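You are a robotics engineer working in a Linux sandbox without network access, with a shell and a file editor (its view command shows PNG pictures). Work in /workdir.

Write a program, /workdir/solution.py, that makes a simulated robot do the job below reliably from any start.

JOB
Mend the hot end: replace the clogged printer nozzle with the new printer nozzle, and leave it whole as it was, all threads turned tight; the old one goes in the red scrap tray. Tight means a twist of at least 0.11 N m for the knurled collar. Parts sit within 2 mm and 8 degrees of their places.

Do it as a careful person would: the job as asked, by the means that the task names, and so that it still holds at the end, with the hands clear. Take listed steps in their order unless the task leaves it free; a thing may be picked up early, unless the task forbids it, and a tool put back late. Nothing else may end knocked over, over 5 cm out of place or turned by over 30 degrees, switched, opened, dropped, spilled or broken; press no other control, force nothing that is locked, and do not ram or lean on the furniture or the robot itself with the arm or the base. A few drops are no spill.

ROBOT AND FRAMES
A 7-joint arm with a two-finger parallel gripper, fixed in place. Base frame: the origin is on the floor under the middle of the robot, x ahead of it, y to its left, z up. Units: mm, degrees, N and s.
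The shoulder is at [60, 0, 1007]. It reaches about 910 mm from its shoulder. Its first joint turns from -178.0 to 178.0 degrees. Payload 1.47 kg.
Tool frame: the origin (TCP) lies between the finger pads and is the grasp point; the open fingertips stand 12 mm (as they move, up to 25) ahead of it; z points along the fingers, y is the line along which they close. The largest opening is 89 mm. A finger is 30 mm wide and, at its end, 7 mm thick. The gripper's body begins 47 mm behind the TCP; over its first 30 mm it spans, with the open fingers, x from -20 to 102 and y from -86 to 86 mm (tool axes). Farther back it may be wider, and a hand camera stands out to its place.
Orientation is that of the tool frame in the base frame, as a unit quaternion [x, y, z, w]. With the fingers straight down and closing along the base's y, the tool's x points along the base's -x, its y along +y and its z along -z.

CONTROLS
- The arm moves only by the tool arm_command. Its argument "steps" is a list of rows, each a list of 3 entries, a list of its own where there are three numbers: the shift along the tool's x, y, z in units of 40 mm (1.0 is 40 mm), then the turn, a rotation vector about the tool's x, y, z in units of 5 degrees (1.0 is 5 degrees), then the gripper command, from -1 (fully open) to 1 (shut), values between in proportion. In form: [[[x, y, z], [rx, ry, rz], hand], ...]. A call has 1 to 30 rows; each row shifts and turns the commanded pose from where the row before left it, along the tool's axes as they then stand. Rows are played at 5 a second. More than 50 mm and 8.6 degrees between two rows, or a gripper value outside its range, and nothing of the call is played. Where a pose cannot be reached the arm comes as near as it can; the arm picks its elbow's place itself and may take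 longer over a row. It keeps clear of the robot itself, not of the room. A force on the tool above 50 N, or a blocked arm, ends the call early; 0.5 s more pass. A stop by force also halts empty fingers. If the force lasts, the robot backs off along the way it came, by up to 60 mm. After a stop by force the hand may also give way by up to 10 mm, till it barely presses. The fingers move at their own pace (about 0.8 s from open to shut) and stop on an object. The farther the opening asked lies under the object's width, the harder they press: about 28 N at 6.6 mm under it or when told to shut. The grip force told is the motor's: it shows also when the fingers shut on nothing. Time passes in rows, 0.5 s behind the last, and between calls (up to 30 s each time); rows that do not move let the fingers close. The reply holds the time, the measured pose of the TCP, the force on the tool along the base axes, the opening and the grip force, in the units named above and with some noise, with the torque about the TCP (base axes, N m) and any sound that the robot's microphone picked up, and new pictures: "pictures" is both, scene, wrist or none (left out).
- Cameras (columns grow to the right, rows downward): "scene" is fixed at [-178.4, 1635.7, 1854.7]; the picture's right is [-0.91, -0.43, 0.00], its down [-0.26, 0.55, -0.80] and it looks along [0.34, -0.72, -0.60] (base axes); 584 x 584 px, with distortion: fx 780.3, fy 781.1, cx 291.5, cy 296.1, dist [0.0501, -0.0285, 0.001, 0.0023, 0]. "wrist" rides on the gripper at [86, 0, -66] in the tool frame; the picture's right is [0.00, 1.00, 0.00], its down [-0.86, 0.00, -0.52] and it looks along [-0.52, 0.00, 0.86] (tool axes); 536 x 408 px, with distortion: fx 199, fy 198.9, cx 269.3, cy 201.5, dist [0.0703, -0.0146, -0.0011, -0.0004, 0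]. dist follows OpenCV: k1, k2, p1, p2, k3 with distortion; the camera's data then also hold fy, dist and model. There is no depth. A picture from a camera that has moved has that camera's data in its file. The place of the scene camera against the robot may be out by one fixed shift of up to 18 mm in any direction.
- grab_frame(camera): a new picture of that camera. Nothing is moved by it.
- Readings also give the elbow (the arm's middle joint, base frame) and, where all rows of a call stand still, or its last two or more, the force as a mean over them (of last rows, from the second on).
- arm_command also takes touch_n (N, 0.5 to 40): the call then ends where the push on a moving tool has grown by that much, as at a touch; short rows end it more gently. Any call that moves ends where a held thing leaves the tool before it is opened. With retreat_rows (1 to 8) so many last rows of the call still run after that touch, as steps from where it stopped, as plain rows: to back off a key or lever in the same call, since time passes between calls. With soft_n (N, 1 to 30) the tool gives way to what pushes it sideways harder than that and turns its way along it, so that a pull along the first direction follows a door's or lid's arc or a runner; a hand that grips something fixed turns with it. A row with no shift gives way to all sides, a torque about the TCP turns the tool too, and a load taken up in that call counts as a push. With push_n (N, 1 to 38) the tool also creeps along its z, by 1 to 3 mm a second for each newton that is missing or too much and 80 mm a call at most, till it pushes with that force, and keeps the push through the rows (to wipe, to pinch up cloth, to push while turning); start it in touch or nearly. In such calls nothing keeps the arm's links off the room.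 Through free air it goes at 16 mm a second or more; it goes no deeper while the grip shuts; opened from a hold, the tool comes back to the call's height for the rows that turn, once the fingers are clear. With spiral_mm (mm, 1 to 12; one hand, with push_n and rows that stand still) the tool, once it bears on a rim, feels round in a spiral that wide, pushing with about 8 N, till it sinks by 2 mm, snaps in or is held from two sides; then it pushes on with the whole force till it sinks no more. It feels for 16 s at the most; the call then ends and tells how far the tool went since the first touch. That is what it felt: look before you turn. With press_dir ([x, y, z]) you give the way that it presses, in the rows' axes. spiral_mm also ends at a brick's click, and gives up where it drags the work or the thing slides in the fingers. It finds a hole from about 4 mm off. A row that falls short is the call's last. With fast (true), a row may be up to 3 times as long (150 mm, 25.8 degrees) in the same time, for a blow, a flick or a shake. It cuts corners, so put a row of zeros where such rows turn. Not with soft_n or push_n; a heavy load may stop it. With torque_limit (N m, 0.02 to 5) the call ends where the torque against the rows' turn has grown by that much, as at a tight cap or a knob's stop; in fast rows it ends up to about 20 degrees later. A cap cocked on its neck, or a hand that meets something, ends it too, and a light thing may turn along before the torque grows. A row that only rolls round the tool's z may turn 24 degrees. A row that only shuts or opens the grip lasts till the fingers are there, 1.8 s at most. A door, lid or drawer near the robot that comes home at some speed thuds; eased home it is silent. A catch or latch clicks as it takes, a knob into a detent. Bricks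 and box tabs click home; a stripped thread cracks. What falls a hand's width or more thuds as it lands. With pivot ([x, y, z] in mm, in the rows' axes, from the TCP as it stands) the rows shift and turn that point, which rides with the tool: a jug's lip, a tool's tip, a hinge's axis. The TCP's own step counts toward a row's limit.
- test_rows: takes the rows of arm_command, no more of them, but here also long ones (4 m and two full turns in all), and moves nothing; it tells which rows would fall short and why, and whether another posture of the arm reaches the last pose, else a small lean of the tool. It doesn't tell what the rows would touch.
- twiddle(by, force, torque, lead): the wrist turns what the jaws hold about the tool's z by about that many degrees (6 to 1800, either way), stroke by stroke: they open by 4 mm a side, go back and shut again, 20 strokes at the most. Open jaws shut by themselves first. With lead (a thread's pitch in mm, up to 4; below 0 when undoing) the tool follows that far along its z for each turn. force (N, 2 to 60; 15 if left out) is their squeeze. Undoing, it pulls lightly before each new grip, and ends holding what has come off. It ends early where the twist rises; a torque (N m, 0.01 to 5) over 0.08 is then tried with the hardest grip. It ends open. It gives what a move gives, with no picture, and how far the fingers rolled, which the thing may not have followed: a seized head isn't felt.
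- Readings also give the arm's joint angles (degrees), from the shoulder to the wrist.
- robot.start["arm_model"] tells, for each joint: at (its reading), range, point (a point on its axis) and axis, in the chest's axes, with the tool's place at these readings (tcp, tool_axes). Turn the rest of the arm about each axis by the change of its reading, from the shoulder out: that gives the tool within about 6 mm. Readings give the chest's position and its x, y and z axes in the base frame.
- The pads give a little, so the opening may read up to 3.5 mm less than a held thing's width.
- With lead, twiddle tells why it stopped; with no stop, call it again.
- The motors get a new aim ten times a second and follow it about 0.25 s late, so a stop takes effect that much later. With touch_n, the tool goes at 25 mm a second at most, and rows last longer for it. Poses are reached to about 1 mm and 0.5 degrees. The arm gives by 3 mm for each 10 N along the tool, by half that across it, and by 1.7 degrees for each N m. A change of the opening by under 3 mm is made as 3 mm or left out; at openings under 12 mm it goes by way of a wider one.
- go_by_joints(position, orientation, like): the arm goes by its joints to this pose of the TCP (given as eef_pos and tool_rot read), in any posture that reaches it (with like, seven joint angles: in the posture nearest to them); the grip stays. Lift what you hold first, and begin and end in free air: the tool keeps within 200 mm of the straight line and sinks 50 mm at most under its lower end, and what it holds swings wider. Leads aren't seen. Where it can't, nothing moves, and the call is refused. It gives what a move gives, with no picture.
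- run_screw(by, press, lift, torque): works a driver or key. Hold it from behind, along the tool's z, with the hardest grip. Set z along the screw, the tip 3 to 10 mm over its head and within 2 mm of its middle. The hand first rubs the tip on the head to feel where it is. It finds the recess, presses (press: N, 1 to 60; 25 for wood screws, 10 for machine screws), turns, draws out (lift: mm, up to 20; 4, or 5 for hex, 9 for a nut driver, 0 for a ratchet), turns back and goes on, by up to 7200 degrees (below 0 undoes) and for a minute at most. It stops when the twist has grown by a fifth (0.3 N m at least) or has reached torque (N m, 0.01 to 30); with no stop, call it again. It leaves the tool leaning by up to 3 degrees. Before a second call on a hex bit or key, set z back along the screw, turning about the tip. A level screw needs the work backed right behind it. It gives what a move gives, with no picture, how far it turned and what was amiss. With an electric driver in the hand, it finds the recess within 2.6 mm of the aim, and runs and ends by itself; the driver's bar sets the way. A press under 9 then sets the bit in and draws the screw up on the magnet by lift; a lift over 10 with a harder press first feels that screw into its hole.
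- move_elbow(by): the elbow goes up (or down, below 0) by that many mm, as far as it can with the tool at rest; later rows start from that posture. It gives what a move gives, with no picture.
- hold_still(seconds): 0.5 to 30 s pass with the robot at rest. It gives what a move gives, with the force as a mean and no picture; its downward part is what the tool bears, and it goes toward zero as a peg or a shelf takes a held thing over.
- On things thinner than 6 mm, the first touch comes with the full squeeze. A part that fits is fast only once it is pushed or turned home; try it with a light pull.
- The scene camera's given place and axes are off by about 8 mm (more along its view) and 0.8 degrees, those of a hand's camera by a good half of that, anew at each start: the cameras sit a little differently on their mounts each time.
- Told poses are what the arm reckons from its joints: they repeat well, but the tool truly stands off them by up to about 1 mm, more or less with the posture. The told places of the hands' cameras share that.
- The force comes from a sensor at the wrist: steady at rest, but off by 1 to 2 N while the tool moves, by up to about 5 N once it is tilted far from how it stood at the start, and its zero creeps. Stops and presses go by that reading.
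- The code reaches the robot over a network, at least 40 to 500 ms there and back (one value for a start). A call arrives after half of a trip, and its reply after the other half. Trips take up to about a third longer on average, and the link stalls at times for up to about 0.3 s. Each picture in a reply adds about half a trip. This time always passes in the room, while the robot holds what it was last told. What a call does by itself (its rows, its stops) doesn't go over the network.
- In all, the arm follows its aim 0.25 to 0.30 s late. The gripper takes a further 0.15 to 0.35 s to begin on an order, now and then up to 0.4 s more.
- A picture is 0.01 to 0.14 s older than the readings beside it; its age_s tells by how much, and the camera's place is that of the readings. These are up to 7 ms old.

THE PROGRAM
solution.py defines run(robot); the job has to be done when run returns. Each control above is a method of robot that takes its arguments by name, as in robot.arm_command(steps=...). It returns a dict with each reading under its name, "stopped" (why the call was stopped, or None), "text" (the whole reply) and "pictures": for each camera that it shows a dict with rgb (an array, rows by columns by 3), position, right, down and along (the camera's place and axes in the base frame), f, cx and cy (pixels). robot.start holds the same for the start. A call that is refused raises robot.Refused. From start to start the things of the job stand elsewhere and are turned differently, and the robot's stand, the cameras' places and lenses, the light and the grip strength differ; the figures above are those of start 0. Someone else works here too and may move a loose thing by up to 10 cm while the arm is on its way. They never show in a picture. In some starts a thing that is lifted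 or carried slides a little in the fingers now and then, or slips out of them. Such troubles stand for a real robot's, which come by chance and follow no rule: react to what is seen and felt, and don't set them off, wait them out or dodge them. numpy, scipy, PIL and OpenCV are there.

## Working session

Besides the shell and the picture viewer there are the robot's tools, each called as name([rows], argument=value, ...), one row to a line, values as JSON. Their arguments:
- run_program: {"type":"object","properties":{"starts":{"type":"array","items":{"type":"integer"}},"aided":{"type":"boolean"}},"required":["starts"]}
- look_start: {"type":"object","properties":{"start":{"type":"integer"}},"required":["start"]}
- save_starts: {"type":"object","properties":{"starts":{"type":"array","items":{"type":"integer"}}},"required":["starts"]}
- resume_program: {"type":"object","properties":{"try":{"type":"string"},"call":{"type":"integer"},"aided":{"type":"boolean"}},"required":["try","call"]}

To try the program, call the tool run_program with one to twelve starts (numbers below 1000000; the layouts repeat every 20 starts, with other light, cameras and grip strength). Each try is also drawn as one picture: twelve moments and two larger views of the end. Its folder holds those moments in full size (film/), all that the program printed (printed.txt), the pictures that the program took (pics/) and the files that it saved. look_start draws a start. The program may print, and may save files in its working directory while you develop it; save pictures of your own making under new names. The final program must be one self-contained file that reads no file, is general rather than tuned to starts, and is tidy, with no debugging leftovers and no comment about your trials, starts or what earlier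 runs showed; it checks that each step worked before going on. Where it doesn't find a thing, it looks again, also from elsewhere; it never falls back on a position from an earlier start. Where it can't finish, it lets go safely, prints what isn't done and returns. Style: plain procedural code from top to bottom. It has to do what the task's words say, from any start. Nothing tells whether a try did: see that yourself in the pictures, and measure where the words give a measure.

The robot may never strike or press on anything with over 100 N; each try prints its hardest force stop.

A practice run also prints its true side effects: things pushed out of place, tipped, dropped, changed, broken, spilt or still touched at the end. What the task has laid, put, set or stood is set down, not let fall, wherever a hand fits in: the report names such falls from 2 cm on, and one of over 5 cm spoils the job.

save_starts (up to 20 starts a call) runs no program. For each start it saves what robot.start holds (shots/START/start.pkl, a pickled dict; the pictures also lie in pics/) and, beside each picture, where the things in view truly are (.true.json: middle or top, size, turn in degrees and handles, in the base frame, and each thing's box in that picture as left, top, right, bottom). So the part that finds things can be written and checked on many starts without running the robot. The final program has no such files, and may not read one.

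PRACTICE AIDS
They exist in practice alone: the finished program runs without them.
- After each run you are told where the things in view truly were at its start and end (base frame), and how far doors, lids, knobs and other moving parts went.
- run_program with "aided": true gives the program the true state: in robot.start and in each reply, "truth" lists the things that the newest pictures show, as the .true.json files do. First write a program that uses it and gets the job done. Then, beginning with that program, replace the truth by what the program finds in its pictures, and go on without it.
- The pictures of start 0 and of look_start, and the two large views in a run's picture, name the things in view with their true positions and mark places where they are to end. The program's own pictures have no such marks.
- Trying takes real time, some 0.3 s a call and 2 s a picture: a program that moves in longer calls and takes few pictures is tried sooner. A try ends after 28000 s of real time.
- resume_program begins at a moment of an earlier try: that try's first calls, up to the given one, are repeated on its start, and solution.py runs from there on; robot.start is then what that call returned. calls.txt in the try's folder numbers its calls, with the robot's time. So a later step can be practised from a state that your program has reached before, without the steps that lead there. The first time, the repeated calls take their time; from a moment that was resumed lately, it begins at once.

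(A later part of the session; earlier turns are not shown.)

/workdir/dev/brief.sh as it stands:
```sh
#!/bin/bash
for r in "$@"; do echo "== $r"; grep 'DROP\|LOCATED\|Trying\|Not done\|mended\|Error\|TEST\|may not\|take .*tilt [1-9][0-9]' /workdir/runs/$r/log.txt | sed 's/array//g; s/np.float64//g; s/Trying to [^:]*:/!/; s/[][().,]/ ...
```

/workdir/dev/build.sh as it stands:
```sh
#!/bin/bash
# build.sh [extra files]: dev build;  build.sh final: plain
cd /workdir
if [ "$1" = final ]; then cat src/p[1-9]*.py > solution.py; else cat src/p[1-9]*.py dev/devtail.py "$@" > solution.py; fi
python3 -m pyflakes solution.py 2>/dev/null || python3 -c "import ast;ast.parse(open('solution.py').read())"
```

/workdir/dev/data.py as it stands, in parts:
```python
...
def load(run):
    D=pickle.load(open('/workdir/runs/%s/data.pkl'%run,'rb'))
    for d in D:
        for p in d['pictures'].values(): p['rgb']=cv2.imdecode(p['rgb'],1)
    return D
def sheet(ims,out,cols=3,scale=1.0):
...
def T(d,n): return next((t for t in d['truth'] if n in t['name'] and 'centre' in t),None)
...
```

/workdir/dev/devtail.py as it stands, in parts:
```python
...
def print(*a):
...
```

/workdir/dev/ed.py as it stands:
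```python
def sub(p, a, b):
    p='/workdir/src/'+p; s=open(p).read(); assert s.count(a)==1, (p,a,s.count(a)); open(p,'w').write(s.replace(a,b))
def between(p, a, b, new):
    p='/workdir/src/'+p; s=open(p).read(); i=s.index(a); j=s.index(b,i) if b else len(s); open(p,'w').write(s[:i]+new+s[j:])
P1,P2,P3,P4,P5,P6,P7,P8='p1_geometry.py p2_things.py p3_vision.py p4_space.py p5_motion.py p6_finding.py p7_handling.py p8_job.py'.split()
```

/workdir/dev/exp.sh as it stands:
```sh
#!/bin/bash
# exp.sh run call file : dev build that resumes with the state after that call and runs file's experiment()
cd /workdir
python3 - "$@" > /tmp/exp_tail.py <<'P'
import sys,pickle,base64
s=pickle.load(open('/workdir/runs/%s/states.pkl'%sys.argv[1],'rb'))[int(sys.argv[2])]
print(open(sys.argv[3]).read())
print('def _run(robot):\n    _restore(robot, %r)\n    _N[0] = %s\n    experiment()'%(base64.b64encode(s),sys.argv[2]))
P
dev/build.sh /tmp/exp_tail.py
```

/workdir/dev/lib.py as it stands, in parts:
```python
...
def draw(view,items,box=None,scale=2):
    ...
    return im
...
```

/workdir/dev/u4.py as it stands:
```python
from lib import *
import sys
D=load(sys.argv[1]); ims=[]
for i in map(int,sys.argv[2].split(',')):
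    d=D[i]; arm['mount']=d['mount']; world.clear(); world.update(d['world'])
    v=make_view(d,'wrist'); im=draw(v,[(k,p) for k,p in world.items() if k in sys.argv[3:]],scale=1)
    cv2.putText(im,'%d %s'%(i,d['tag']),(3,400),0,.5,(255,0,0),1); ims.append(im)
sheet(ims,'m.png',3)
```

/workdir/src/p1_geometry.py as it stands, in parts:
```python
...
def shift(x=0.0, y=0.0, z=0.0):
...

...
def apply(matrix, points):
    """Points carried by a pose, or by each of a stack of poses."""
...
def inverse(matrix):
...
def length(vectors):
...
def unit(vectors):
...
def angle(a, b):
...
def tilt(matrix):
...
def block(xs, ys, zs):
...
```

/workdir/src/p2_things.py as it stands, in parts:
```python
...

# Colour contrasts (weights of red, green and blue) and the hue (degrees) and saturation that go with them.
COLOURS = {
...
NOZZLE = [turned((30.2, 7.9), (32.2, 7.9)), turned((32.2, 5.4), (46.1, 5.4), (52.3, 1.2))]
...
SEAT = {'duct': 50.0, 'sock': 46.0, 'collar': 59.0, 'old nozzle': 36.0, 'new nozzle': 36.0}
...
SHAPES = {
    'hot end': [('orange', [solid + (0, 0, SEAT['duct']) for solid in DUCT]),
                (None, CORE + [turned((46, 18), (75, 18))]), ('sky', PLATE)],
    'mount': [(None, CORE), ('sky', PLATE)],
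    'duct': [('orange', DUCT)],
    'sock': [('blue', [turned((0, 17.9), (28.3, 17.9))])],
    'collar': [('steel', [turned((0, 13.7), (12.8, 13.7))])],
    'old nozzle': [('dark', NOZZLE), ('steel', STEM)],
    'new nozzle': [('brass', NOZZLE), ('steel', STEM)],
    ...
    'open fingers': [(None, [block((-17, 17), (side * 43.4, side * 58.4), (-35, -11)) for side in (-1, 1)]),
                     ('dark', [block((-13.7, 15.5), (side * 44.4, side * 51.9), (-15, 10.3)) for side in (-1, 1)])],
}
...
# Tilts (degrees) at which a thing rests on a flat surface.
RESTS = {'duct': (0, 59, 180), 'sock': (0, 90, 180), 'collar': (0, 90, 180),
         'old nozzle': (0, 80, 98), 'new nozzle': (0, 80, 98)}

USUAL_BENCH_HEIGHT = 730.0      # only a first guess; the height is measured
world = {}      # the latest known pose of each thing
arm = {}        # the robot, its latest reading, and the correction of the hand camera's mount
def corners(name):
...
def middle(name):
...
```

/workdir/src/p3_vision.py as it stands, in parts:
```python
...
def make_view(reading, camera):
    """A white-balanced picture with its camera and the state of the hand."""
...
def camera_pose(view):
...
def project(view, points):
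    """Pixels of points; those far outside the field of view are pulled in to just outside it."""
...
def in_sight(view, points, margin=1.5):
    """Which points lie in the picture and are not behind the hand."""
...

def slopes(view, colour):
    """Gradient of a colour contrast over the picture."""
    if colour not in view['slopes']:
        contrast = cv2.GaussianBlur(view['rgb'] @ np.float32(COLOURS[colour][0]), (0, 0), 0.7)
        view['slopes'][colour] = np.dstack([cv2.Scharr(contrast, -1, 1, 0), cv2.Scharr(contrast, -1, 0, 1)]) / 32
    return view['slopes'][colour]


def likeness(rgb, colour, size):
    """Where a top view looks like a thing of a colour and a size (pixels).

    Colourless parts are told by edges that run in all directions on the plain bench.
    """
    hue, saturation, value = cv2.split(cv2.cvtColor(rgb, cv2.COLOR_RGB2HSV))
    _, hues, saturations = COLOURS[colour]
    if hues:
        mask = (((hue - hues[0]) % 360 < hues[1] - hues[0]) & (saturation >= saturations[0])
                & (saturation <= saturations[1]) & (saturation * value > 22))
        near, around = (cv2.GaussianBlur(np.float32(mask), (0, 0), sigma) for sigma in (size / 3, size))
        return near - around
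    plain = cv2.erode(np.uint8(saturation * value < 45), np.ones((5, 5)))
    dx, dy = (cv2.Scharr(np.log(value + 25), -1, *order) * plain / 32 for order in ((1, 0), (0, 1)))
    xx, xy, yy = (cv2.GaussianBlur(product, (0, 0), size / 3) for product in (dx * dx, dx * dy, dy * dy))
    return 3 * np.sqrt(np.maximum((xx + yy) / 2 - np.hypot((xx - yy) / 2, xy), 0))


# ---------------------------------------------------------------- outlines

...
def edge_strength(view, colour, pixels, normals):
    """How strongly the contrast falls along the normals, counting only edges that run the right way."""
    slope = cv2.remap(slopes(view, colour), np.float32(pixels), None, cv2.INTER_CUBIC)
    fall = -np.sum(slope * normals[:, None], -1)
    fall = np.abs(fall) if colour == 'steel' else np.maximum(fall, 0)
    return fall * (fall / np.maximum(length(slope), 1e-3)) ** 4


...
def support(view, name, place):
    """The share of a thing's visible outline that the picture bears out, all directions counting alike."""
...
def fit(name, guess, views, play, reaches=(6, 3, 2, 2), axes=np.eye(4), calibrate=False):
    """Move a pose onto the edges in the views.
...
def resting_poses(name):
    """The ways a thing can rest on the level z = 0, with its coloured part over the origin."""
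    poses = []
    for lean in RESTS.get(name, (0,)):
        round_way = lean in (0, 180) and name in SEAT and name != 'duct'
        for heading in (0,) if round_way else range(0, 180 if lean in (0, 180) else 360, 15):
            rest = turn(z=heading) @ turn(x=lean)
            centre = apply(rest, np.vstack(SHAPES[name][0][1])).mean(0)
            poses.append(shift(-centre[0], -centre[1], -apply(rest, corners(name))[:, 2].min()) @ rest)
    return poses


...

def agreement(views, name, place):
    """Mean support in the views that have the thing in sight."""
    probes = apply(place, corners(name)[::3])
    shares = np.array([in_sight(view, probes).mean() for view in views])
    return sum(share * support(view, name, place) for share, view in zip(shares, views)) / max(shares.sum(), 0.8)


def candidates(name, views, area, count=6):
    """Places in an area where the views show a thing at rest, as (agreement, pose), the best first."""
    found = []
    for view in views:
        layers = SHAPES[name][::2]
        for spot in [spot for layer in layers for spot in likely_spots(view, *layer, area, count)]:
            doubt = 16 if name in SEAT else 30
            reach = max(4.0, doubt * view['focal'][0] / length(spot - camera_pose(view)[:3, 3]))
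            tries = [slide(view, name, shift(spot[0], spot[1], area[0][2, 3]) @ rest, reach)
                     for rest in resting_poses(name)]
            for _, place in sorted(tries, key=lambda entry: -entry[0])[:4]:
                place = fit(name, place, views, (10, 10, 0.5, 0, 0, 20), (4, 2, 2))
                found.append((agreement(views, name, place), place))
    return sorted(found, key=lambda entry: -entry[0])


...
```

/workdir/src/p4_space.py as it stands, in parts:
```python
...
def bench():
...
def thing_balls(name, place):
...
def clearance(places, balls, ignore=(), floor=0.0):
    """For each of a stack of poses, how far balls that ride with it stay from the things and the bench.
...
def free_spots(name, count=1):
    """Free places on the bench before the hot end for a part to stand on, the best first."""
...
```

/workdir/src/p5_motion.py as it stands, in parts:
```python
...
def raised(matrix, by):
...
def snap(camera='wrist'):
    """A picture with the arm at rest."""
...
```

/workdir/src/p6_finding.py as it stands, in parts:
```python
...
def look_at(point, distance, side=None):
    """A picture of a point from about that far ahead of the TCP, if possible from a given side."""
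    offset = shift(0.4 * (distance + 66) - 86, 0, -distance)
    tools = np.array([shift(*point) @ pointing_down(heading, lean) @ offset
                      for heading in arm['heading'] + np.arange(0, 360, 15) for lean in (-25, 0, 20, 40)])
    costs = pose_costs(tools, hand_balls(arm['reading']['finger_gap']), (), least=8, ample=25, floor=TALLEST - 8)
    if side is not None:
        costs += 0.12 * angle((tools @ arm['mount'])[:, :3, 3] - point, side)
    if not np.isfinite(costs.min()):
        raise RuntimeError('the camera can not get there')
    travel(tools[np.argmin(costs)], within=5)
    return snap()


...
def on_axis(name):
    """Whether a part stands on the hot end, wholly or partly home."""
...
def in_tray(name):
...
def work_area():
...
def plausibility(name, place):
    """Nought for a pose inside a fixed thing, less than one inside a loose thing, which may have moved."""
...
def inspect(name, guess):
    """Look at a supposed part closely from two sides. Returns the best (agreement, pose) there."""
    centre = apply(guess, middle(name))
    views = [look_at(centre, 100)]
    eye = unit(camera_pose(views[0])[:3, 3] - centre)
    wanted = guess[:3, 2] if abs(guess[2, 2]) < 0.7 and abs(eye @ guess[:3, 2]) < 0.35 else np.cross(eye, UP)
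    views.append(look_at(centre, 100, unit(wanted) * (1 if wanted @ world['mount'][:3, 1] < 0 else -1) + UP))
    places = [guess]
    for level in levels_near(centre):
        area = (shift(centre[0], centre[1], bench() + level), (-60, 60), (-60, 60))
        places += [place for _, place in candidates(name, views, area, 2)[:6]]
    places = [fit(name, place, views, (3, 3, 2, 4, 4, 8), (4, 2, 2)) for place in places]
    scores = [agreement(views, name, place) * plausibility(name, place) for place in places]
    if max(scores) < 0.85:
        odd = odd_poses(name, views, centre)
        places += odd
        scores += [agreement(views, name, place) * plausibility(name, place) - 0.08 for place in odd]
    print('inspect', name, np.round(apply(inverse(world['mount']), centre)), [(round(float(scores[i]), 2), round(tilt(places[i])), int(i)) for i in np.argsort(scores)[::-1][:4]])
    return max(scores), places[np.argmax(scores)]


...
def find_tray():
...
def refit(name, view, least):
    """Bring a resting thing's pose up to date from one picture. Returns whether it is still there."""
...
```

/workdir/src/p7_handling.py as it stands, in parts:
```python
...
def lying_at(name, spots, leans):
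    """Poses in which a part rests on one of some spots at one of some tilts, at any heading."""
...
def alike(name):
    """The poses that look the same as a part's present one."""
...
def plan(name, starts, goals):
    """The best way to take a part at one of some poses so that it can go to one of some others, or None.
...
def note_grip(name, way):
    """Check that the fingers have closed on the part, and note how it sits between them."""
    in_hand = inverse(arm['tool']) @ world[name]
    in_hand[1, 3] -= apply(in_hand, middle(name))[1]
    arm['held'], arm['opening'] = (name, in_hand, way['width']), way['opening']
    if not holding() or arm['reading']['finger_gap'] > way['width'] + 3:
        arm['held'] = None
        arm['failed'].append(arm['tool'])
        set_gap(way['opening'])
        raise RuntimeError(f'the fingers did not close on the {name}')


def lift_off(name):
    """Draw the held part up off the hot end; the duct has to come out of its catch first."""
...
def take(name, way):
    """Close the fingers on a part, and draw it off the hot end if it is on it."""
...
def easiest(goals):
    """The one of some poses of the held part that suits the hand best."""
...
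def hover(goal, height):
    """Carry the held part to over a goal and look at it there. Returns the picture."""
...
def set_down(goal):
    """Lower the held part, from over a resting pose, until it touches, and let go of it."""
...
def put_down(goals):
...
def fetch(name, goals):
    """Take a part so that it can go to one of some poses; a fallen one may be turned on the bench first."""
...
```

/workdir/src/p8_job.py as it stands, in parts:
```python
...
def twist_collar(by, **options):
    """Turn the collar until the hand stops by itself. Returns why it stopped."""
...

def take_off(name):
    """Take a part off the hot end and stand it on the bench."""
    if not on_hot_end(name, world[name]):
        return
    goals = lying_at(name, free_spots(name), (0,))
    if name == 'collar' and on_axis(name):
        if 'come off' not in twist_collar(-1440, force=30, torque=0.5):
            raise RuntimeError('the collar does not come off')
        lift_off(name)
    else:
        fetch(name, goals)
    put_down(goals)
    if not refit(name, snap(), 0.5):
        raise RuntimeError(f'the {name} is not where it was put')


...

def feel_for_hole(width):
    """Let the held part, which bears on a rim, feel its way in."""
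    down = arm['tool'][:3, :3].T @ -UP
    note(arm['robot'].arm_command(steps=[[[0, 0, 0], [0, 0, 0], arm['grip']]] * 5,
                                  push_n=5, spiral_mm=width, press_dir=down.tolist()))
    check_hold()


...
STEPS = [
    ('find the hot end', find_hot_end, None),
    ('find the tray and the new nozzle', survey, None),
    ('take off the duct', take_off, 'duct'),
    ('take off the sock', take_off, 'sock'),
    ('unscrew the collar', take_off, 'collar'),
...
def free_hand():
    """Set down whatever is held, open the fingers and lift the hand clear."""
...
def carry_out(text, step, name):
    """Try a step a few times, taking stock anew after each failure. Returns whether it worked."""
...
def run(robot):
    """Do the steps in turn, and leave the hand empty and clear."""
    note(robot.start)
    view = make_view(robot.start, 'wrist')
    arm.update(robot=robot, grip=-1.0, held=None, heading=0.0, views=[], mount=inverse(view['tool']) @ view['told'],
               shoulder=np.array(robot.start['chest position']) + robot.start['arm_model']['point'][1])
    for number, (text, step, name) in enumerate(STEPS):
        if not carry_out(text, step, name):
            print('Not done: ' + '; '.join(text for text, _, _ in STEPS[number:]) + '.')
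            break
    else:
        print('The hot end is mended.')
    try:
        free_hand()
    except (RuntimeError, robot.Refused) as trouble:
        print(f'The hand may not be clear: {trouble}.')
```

```bash
cd /workdir/dev; cat > e_.py <<'E'
from ed import *
between(P2,"# Colour contrasts","DUCT = ",'''# For each colour: the contrasts (weights of red, green and blue) in which it stands out, and its ranges
# of hue (degrees), saturation and chroma.
COLOURS = {
    'orange': ([(1, 0, -1)], (8, 34), (0.22, 1), (22, 255)),
    'blue': ([(-0.3, -0.7, 1)], (205, 240), (0.33, 1), (22, 255)),
    'sky': ([(-1, 0, 1)], (186, 214), (0.16, 1), (22, 255)),
    'red': ([(1, -1, 0)], (-20, 11), (0.28, 1), (22, 255)),
    'brass': ([(0.5, 0.5, -1)], (31, 62), (0.42, 1), (22, 255)),
    'wood': ([(1, 0, -1)], (28, 56), (0.16, 0.55), (22, 255)),
    'brown': ([(-0.4, -0.3, -0.3), (0.8, -0.2, -0.9)], (3, 42), (0.14, 0.55), (6, 34)),
    'black': ([(-0.4, -0.3, -0.3)], None, None, None),
    'steel': ([(0.33, 0.34, 0.33)], None, None, None),
}

''')
sub(P2,"'old nozzle': [('dark', NOZZLE)","'old nozzle': [('brown', NOZZLE)")
sub(P2,"('dark', [block((-13.7","('black', [block((-13.7")
sub(P2,'''RESTS = {'duct': (0, 59, 180), 'sock': (0, 90, 180), 'collar': (0, 90, 180),
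         'old nozzle': (0, 80, 98), 'new nozzle': (0, 80, 98)}
''','''RESTS = {'duct': (0, 59, 180), 'sock': (0, 90, 180), 'collar': (0, 90, 180), 'old nozzle': (0, 98), 'new nozzle': (0, 98)}
# Further tilts to look for: a nozzle's end easily comes to lie on something.
PROPPED = {'old nozzle': (58, 78, 118, 135), 'new nozzle': (58, 78, 118, 135)}
''')
between(P3,"def slopes(","def likeness",'''def slopes(view, colour):
    """Gradients over the picture of a colour's contrasts."""
    if colour not in view['slopes']:
        contrasts = [cv2.GaussianBlur(view['rgb'] @ np.float32(weights), (0, 0), 0.7) for weights in COLOURS[colour][0]]
        view['slopes'][colour] = [np.dstack([cv2.Scharr(contrast, -1, 1, 0), cv2.Scharr(contrast, -1, 0, 1)]) / 32
                                  for contrast in contrasts]
    return view['slopes'][colour]


''')
sub(P3,'''    _, hues, saturations = COLOURS[colour]
    if hues:
        mask = (((hue - hues[0]) % 360 < hues[1] - hues[0]) & (saturation >= saturations[0])
                & (saturation <= saturations[1]) & (saturation * value > 22))
''','''    _, hues, saturations, chromas = COLOURS[colour]
    if hues:
        mask = (hue - hues[0]) % 360 < hues[1] - hues[0]
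        for measure, (low, high) in ((saturation, saturations), (saturation * value, chromas)):
            mask &= (measure >= low) & (measure <= high)
''')
sub(P3,'''    slope = cv2.remap(slopes(view, colour), np.float32(pixels), None, cv2.INTER_CUBIC)
    fall = -np.sum(slope * normals[:, None], -1)
    fall = np.abs(fall) if colour == 'steel' else np.maximum(fall, 0)
    return fall * (fall / np.maximum(length(slope), 1e-3)) ** 4
''','''    slope = np.array([cv2.remap(field, np.float32(pixels), None, cv2.INTER_CUBIC) for field in slopes(view, colour)])
    fall = -np.sum(slope * normals[:, None], -1)
    fall = np.abs(fall) if colour == 'steel' else np.maximum(fall, 0)
    return np.max(fall * (fall / np.maximum(length(slope), 1e-3)) ** 4, axis=0)
''')
sub(P3,"for lean in RESTS.get(name, (0,)):","for lean in RESTS.get(name, (0,)) + PROPPED.get(name, ()):")
E
python3 e_.py; cat > v7.py <<'E'
from lib import *
key={'old nozzle':'clogged','new nozzle':'new printer'}
name=sys.argv[1]
for r in sys.argv[2:]:
    D=load(r); n=0; out=[]
    for i,d in enumerate(D):
        if 'lookouts' not in d['tag'] or 'mount' not in d['world']: continue
        arm['mount']=d['mount']; world.clear(); world.update(d['world']); world.pop(name,None); v=make_view(d,'wrist')
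        t=T(d,key.get(name,name)); c=np.array(t['centre']) if t else None
        if t and (c[2]>775 or not in_sight(v,c[None],4)[0]): continue
        n+=1
        if n>9: break
        f=[(s*plausibility(name,p),p) for s,p in candidates(name,[v],work_area())]
        good=[s for s,p in f if t and length(apply(p,middle(name))-c)<22]; bad=[s for s,p in f if not(t and length(apply(p,middle(name))-c)<40)]
        out.append('%d:%s%d/%d'%(i,'t%d,%dmm,'%(t['tilt'],length(c-camera_pose(v)[:3,3])) if t else '-',100*max(good,default=0),100*max(bad,default=0)))
    print(r,' '.join(out),flush=True)
E
export OMP_NUM_THREADS=1; python3 v7.py "old nozzle" 018_start2 018_start5 015_start3 015_start6 015_start10 & python3 v7.py "old nozzle" 018_start13 018_start9 017_start4; wait
```

```text
018_start13 25:t98,228mm,67/38 28:t98,224mm,62/38 34:t127,214mm,59/35 37:t127,430mm,0/51 45:t127,295mm,70/0 47:t127,328mm,72/0 56:t127,300mm,69/0 67:t127,429mm,0/50 73:t127,294mm,72/0
018_start2 27:t106,234mm,57/61 30:t106,373mm,0/78 33:t106,309mm,74/86 36:t106,310mm,71/82 49:t106,373mm,0/80 52:t106,310mm,77/87 55:t106,309mm,72/84 68:t106,373mm,0/79 73:t106,310mm,73/88
018_start9 32:t0,228mm,89/0 37:t0,377mm,80/62 42:t0,466mm,0/68 44:t0,315mm,91/71 48:t0,361mm,87/64 51:t0,280mm,83/0 58:t0,284mm,0/72 63:t0,465mm,0/63 70:t0,284mm,0/34
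018_start5 28:t116,254mm,55/78 31:t116,295mm,68/62 33:t116,337mm,63/50 38:t116,414mm,52/56 41:t116,330mm,70/51 68:t116,294mm,69/69 70:t116,339mm,59/56 71:t116,414mm,57/55 72:t116,329mm,73/52
017_start4 63:t0,238mm,89/46 67:t0,435mm,0/75 98:t0,378mm,84/61 111:t0,378mm,79/64 112:t0,450mm,76/54 114:t0,305mm,92/57 116:t0,342mm,90/52 119:t0,314mm,89/0 122:t0,450mm,74/71
015_start3 17:t0,219mm,81/42 37:t0,219mm,90/36
015_start6 17:t0,242mm,86/65 25:t0,406mm,94/64 46:t0,241mm,92/67
015_start10 17:t0,223mm,88/0 37:t0,222mm,88/49
```

```bash
cd /workdir/dev; cat > v8.py <<'E'
from lib import *
name='old nozzle'; ims=[]
for r,ids in (('018_start2',(27,30,33,36)),('018_start5',(28,31,68)),('018_start9',(37,44,58)),('017_start4',(67,122)),('015_start6',(17,25,46))):
    D=load(r)
    for i in ids:
        d=D[i]; arm['mount']=d['mount']; world.clear(); world.update(d['world']); world.pop(name,None); v=make_view(d,'wrist')
        t=T(d,'clogged'); c=np.array(t['centre']) if t else np.zeros(3)
        f=[(s*plausibility(name,p),p) for s,p in candidates(name,[v],work_area())]
        s,p=max([e for e in f if length(apply(e[1],middle(name))-c)>40],key=lambda e:e[0])
        im=draw(v,[(name,p)],box=(apply(p,middle(name)),30),scale=4); cv2.putText(im,'%s %d %.2f t%d %s'%(r[9:],i,s,tilt(p),np.int32(apply(inverse(world['mount']),p[:3,3]))[:2]),(3,12),0,.45,(255,255,0),1); ims.append(im)
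sheet(ims,'m.png',5)
E
python3 v8.py
```

```text
(no output)
```

View /workdir/dev/m.png

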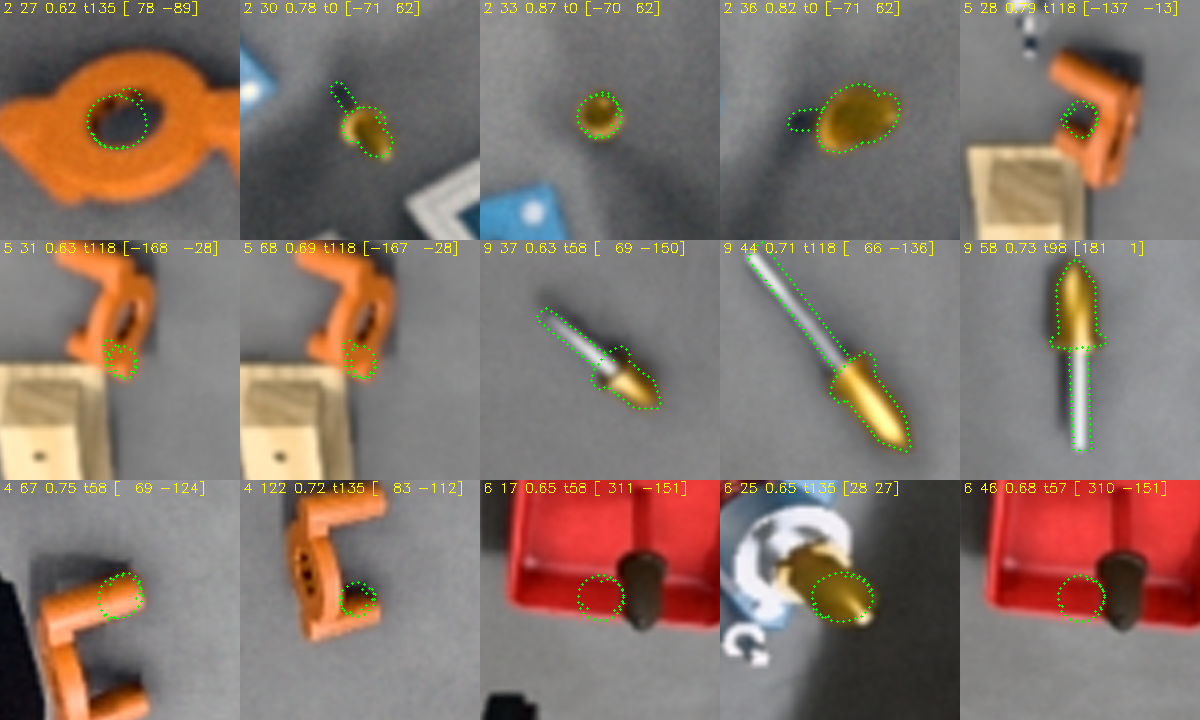

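```bash
cd /workdir/dev; cat > e_.py <<'E'
from ed import *
between(P3,"def likeness","# ---------------------------------------------------------------- outlines",'''def has_colour(rgb, colour):
    """Which pixels are of a colour."""
    hue, saturation, value = cv2.split(cv2.cvtColor(rgb, cv2.COLOR_RGB2HSV))
    _, hues, saturations, chromas = COLOURS[colour]
    mask = (hue - hues[0]) % 360 < hues[1] - hues[0]
    for measure, (low, high) in ((saturation, saturations), (saturation * value, chromas)):
        mask &= (measure >= low) & (measure <= high)
    return mask


def likeness(rgb, colour, size):
    """Where a top view looks like a thing of a colour and a size (pixels).

    Steel parts are told by edges that run in all directions on a plain ground.
    """
    if colour != 'steel':
        near, around = (cv2.GaussianBlur(np.float32(has_colour(rgb, colour)), (0, 0), sigma) for sigma in (size / 3, size))
        return near - around
    plain = cv2.erode(np.uint8(np.ptp(rgb, axis=2) < 45), np.ones((5, 5)))
    dx, dy = (cv2.Scharr(np.log(rgb.max(2) + 25), -1, *order) * plain / 32 for order in ((1, 0), (0, 1)))
    xx, xy, yy = (cv2.GaussianBlur(product, (0, 0), size / 3) for product in (dx * dx, dx * dy, dy * dy))
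    return 3 * np.sqrt(np.maximum((xx + yy) / 2 - np.hypot((xx - yy) / 2, xy), 0))


''')
sub(P2,"    'black': ([(-0.4, -0.3, -0.3)], None, None, None),\n    'steel': ([(0.33, 0.34, 0.33)], None, None, None),",
"    'steel': ([(0.33, 0.34, 0.33)], (0, 361), (0, 1), (0, 45)),\n    'black': ([(-0.4, -0.3, -0.3)], (0, 361), (0, 1), (0, 45)),")
sub(P3,"np.uint8(np.ptp(rgb, axis=2) < 45)","np.uint8(has_colour(rgb, colour))")
between(P3,"def agreement","def candidates",'''def colouring(view, name, place):
    """One if the picture has a thing's colour well within its outline, down to nought if it hasn't."""
    colour, solids = SHAPES[name][0]
    inner = apply(place, np.vstack([0.65 * solid + 0.35 * solid.mean(0) for solid in solids]))
    rgb = cv2.remap(view['rgb'], np.float32(project(view, inner))[None], None, cv2.INTER_LINEAR)
    seen = in_sight(view, inner)
    return min(np.sum(has_colour(rgb, colour) & seen) / max(0.45 * seen.sum(), 1), 1)


def agreement(views, name, place):
    """How well the views that have a thing in sight bear out its outline and colour."""
    probes = apply(place, corners(name)[::3])
    shares = np.array([in_sight(view, probes).mean() for view in views])
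    return shares @ [support(view, name, place) * colouring(view, name, place) for view in views] / max(shares.sum(), 0.8)


''')
E
python3 e_.py; export OMP_NUM_THREADS=1; (python3 v7.py "old nozzle" 018_start2 018_start5 015_start3 015_start6 015_start10; python3 v7.py "new nozzle" 018_start9 018_start13 017_start4 018_start2 018_start5 015_start3 015_start6 015_start10 017_start0 ) >/tmp/o1 & (python3 v7.py "old nozzle" 018_start13 018_start9 017_start4; for n in collar sock duct; do echo $n; python3 v7.py $n 018_start11 017_start2 017_start4 015_start6; done) > /tmp/o2; wait; cat /tmp/o1 /tmp/o2 | sed 's/mm,/ /g; s/[0-9]*:t/t/g'
```

```text
018_start2 t106,234 57/29 t106,373 0/36 t106,309 67/19 t106,310 67/4 t106,373 0/6 t106,310 66/16 t106,309 56/21 t106,373 0/21 t106,310 67/23
018_start5 t116,254 55/72 t116,295 61/32 t116,337 39/7 t116,414 14/20 t116,330 39/0 t116,294 62/39 t116,339 32/12 t116,414 16/23 t116,329 45/11
015_start3 t0,219 81/20 t0,219 90/10
015_start6 t0,242 86/20 t0,406 85/14 t0,241 92/14
015_start10 t0,223 88/0 t0,222 88/37
018_start9 t0,346 89/0 t0,249 84/0 t0,362 94/0 t0,294 91/0 t98,279 62/1 t98,371 67/0 t98,316 78/18 t98,430 62/0 t98,321 63/0
018_start13 t0,287 82/0 t0,317 88/18 t0,229 95/6 t0,287 87/0 t0,317 92/0 t0,307 89/0 t0,296 86/0 t0,224 84/0 t0,287 77/0
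017_start4 t0,292 92/0 t0,331 94/20 t0,221 99/0 t0,290 93/0 t0,332 84/0 t0,342 93/0 t0,369 94/5 t0,226 88/0 t74,255 82/0
018_start2 t0,360 82/55 t0,280 93/0 t0,359 84/43 t0,299 93/0 t0,318 88/0 t0,360 86/51 t0,299 90/0 t0,317 90/0 t0,360 88/48
018_start5 t0,397 82/6 t0,316 94/0 t0,265 96/42 t0,461 85/0 t0,398 87/46 t0,315 94/0 t0,313 76/0 t0,387 94/0 t0,397 87/41
015_start3 t0,382 92/48 t0,518 59/34 t0,233 69/0
015_start6 t0,292 94/0 t0,308 95/31
015_start10 t0,284 85/0 t0,364 95/35
017_start0 t0,331 97/35 t0,334 97/8 t0,420 98/57 t0,302 91/10 t0,345 96/0
018_start13 t98,228 67/9 t98,224 62/20 t127,214 56/23 t127,430 0/30 t127,295 49/0 t127,328 71/0 t127,300 47/0 t127,429 0/35 t127,294 64/0
018_start9 t0,228 89/0 t0,377 48/28 t0,466 0/39 t0,315 51/0 t0,361 52/1 t0,280 83/0 t0,284 0/2 t0,465 0/24 t0,284 0/21
017_start4 t0,238 89/24 t0,435 0/14 t0,378 63/6 t0,378 30/7 t0,450 6/19 t0,305 92/0 t0,342 90/6 t0,314 88/0 t0,450 14/16
collar
018_start11 6:-0/68 7:-0/48 11:-0/37 14:-0/36 15:-0/45 16:-0/49 17:-0/0 18:-0/27 19:-0/56
017_start2 
017_start4 6:-0/55 7:-0/25 10:-0/48 t0,272 87/48 t0,324 84/52 t0,403 86/18 28:-0/50 t0,382 83/30 44:-0/25
015_start6 6:-0/77 7:-0/50 17:-0/36 t0,268 81/36 38:-0/56 46:-0/44
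sock
018_start11 
017_start2 
017_start4 t0,282 99/0 t0,329 99/0 t0,415 98/0 t0,456 99/0 t0,257 99/0 t0,299 99/0 t0,307 99/0 t0,306 99/0 t0,280 99/0
015_start6 t0,224 99/0
duct
018_start11 t59,353 0/0 t59,412 0/0 t59,424 0/0 t59,366 0/0 t59,413 0/0 t59,424 0/0 t59,366 0/0 t59,412 0/0 t59,423 0/0
017_start2 
017_start4 t59,294 90/0 t59,340 92/0 t59,371 90/0 t59,314 41/0 t59,430 89/0 t59,317 97/0 t59,314 96/0 t59,271 35/0 t59,353 89/0
015_start6 t0,259 0/4 t59,264 98/0
```

```bash
cd /workdir/dev; sed -i "s/(3, 42), (0.14, 0.55), (6, 34))/(-10, 42), (0.12, 0.6), (5, 48))/" ../src/p2_things.py; sed -i "s/max(0.45 \* seen.sum(), 1)/max(0.35 * seen.sum(), 1)/" ../src/p3_vision.py;  export OMP_NUM_THREADS=1; (python3 v7.py "old nozzle" 018_start2 018_start5 & python3 v7.py "old nozzle" 018_start13 018_start9 017_start4; wait) | sed 's/mm,/ /g; s/[0-9]*:t/t/g'; ./brief.sh 018_start11 017_start1 017_start0 017_start2| head -24; python3 u4.py 018_start11 14,15,16,17,18,19
```

```text
018_start2 t106,234 57/23 t106,373 0/27 t106,309 67/49 t106,310 71/13 t106,373 0/9 t106,310 77/48 t106,309 72/0 t106,373 0/22 t106,310 73/41
018_start13 t98,228 67/38 t98,224 64/40 t127,214 59/35 t127,430 55/46 t127,295 69/20 t127,328 72/0 t127,300 64/56 t127,429 60/50 t127,294 72/24
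018_start5 t116,254 52/81 t116,295 69/36 t116,337 62/17 t116,414 35/35 t116,330 71/24 t116,294 69/44 t116,339 59/26 t116,414 27/38 t116,329 72/22
018_start9 t0,228 88/31 t0,377 68/50 t0,466 2/68 t0,315 91/27 t0,361 82/24 t0,280 83/3 t0,284 0/30 t0,465 2/38 t0,284 6/29
017_start4 t0,238 89/39 t0,435 78/16 t0,378 81/13 t0,378 83/15 t0,450 70/33 t0,305 96/0 t0,342 88/32 t0,314 90/31 t0,450 74/37
== 018_start11
 64 L new nozzle -89 39 25 0 true -89 38 26 0
 90 DROP duct -22 -8 105
 177 L duct None true 15 193 19 59
 177 ! the duct is not to be seen
 260 L duct None true 15 193 19 59
 260 ! the duct is not to be seen
 512 Not done: take off the duct; take off the sock; unscrew the collar; put the clogged nozzle in the tray; p
== 017_start1
 58 L new nozzle -142 -94 26 0 true -143 -94 26 0
 83 DROP duct 130 1 65
 136 L duct None true 147 146 19 59
 136 ! the duct is not to be seen
 188 L duct None true 147 146 19 59
 188 ! the duct is not to be seen
 352 Not done: take off the duct; take off the sock; unscrew the collar; put the clogged nozzle in the tray; p
== 017_start0
 74 L new nozzle -367 -113 27 0 true -366 -112 26 0
 104 DROP duct 129 3 19
 128 L duct 156 10 15 59 true 157 9 16 59
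 161 DROP sock 1 -121 55
 185 L sock 2 -120 14 0 true 3 -119 14 0
 307 DROP collar -107 -72 115
 332 L collar -103 -50 14 90 true -102 -49 14 90
```

View /workdir/dev/m.png

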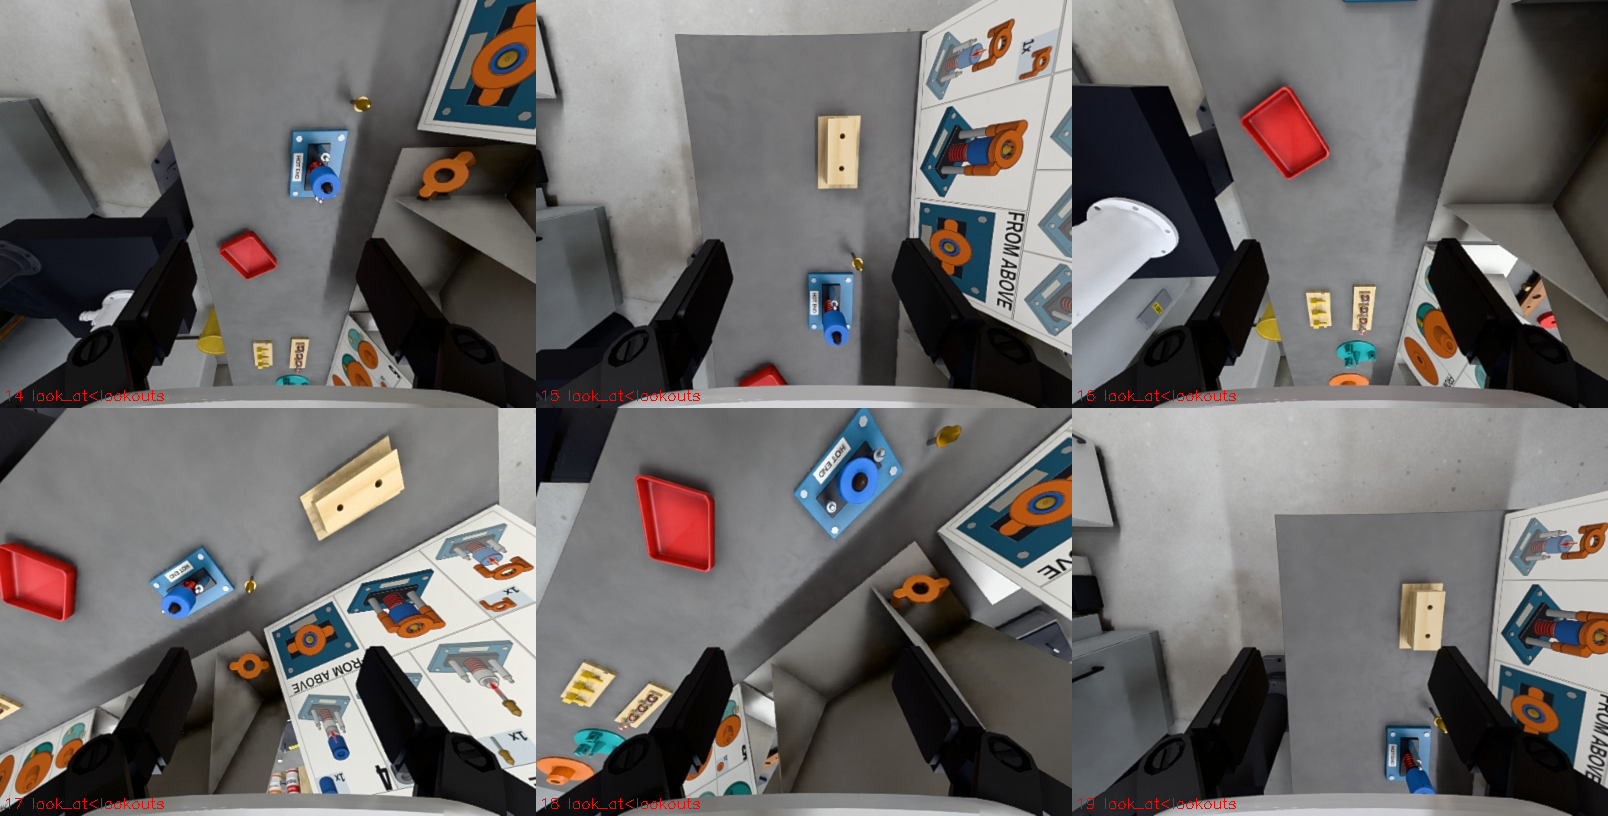

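```bash
cd /workdir/dev; cat > e_.py <<'E'
from ed import *
sub(P6,'''    if side is not None:
        costs += 0.12 * angle((tools @ arm['mount'])[:, :3, 3] - point, side)
''','''    rays = unit((tools @ arm['mount'])[:, :3, 3] - point)
    if side is not None:
        costs += 0.12 * angle(rays, side)
    sight = np.array([[shift(*point + far * ray) for far in range(15, 110, 8)] for ray in rays])
    costs += 0.6 * np.clip(8 - clearance(sight, np.zeros((1, 4)), SEAT, floor=-np.inf).min(1), 0, 12)
''')
between(P6,"    places = [fit(name, place, views, (3, 3, 2, 4, 4, 8)","    if max(scores) < 0.85",'''    places += [fit(name, place, views, (3, 3, 2, 6, 6, 8), (4, 2, 2)) for place in places]
    scores = [agreement(views, name, place) * plausibility(name, place)
              - 0.05 * (np.abs(np.subtract(RESTS[name], tilt(place))).min() > 0.01) for place in places]
''')
sub(P6,"    places = [guess]\n","    places = [fit(name, guess, views, (10, 10, 0.5, 0, 0, 20), (4, 2, 2))]\n")
sub(P6,"plausibility(name, place) - 0.08 for place in odd]","plausibility(name, place) - 0.1 for place in odd]")
sub(P6,"if max(scores) < 0.85:","if max(scores) < 0.8:")
sub(P5,'''        arm['held'] = None
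        world[name] = arm['tool'] @ in_hand''','''        arm['held'], arm['dropped'] = None, name
        world[name] = arm['tool'] @ in_hand''')
sub(P8,"held=None, heading","held=None, dropped=None, heading")
between(P8,"def take_off","def feel_for_hole",'''def stands_free(name):
    room = clearance(world[name][None], thing_balls(name, np.eye(4)), {name}, floor=-np.inf)[0]
    return tilt(world[name]) < 10 and world[name][2, 3] < bench() + 3 and room > 15


def take_off(name):
    """Take a part off the hot end, or from where it fell, and stand it on the bench."""
    if stands_free(name):
        return
    if name == 'collar' and on_axis(name):
        if 'come off' not in twist_collar(-1440, force=30, torque=0.5):
            raise RuntimeError('the collar does not come off')
        lift_off(name)
    else:
        fetch(name, lying_at(name, free_spots(name), (0,)))
    put_down(lying_at(name, free_spots(name), (0,)))
    if not refit(name, snap(), 0.5):
        raise RuntimeError(f'the {name} is not where it was put')


def scrap(name):
    """Set a part down in the middle of the tray, also if it has fallen into it, and see that it is there."""
    leans = RESTS[name][:1] if tilt(world[name]) < 40 else RESTS[name][1:]
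    if not in_tray(name) or arm['dropped'] == name:
        arm['dropped'] = None
        fetch(name, lying_at(name, [raised(world['tray'], 4)], leans))
        for _ in range(3):
            goal = easiest(lying_at(name, [raised(world['tray'], 4)], leans))
            before = world['tray']
            if not refit('tray', hover(goal, 30), 0.5):
                find_tray()
            if length((world['tray'] - before)[:3, 3]) < 8:
                break
        set_down(goal)
    find_tray()
    if not refit(name, snap(), 0.5):
        locate(name)
    if not in_tray(name):
        raise RuntimeError(f'the {name} is not in the tray')


''')
E
python3 e_.py; grep -n "take new nozzle\|take collar" ../runs/015_start3/log.txt; grep -n -B3 "take new nozzle" ../runs/015_start3/log.txt | cut -c1-120
cat > e7.py <<'E'
def truth_of(name):
    key = {'old nozzle': 'clogged', 'new nozzle': 'new printer'}.get(name, name)
    t = [t for t in _DATA[-1].get('truth', []) if key in t['name'] and 'centre' in t]
    return (np.round(apply(inverse(world['mount']), t[0]['centre'])), t[0]['tilt']) if t else None
_locate = locate
def locate(name):
    try: _locate(name)
    finally: print('LOCATED', name, (np.round(apply(inverse(world['mount']) @ world[name], middle(name))), round(tilt(world[name]))) if name in world else None, 'true', truth_of(name))
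def flip(name, leans):
    for lean in leans:
        places = lying_at(name, free_spots(name, 3), (lean,))
        way = plan(name, alike(name), places)
        if not way: print('Error no way', name, lean); return
        take(name, way); put_down(places); locate(name)
def experiment():
    arm['dropped'] = None; arm['failed'] = []
    for name, leans in _FLIPS:
        try: flip(name, leans)
        except RuntimeError as e: print('Error', e); free_hand(); locate(name)
    for text, step, name in STEPS[6:]:
        if not carry_out(text, step, name): print('Not done', text); break
    else: print('mended')
    free_hand()
E
(cat e7.py; echo "_FLIPS = [('collar', (80, 135)), ('sock', (75, 150)), ('duct', (59, 150)), ('new nozzle', (45,))]") > /tmp/x.py
```

```text
116:  266 take new nozzle 0.13 tilt 0 lean 0.0 [-0.  -0.  60.4] 34
142:  295 take collar 0.6 tilt 0 lean 0.0 [-0.  -0.  28.3] 50
113-  264   call 96 snap<snap<scrap<carry_out 1  [ 158.9 -105.9  169.8] F [0.41, -0.26, -0.12] gap 33.5 0.0 
114-  266   pic 18 scrap<carry_out
115-  266 refit old nozzle 0.78 [0.7 0.4 0. ]
116:  266 take new nozzle 0.13 tilt 0 lean 0.0 [-0.  -0.  60.4] 34
```

```bash
cd /workdir; dev/exp.sh 015_start3 96 /tmp/x.py
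```

```text
(no output)
```

resume_program(try="015_start3", call=96, aided=true)

```text
start 3: the program ran to its end; ended at 795 s after 836 calls; force stops 0; side effects: none; picture: runs/025_start3/film.png
truly, at the start (base frame, mm): new printer nozzle middle [506.0, 177.0, 756.0], turned 8.0 degrees; blue silicone sock middle [460.0, 300.0, 791.0], turned -90.0 degrees; orange cooling duct middle [460.0, 300.0, 798.0], turned -90.0 degrees; clogged printer nozzle middle [460.0, 300.0, 793.0], turned -90.0 degrees; red scrap tray top [351.0, 134.0, 734.0], turned -126.0 degrees; red scrap tray middle [351.0, 134.0, 741.0], turned -126.0 degrees; nozzle stand middle [470.0, 560.0, 748.0], turned -90.0 degrees
truly, at the end (base frame, mm): 
^^^^^^^^^^^^^^^^^^^^^^^^^^^^
  File "solution.py", line 697, in travel
    stopped = drive(free_route(goal))
                    ~~~~~~~~~~^^^^^^
  File "solution.py", line 691, in free_route
    raise RuntimeError('there is no free way for the hand')
RuntimeError: there is no free way for the hand
```

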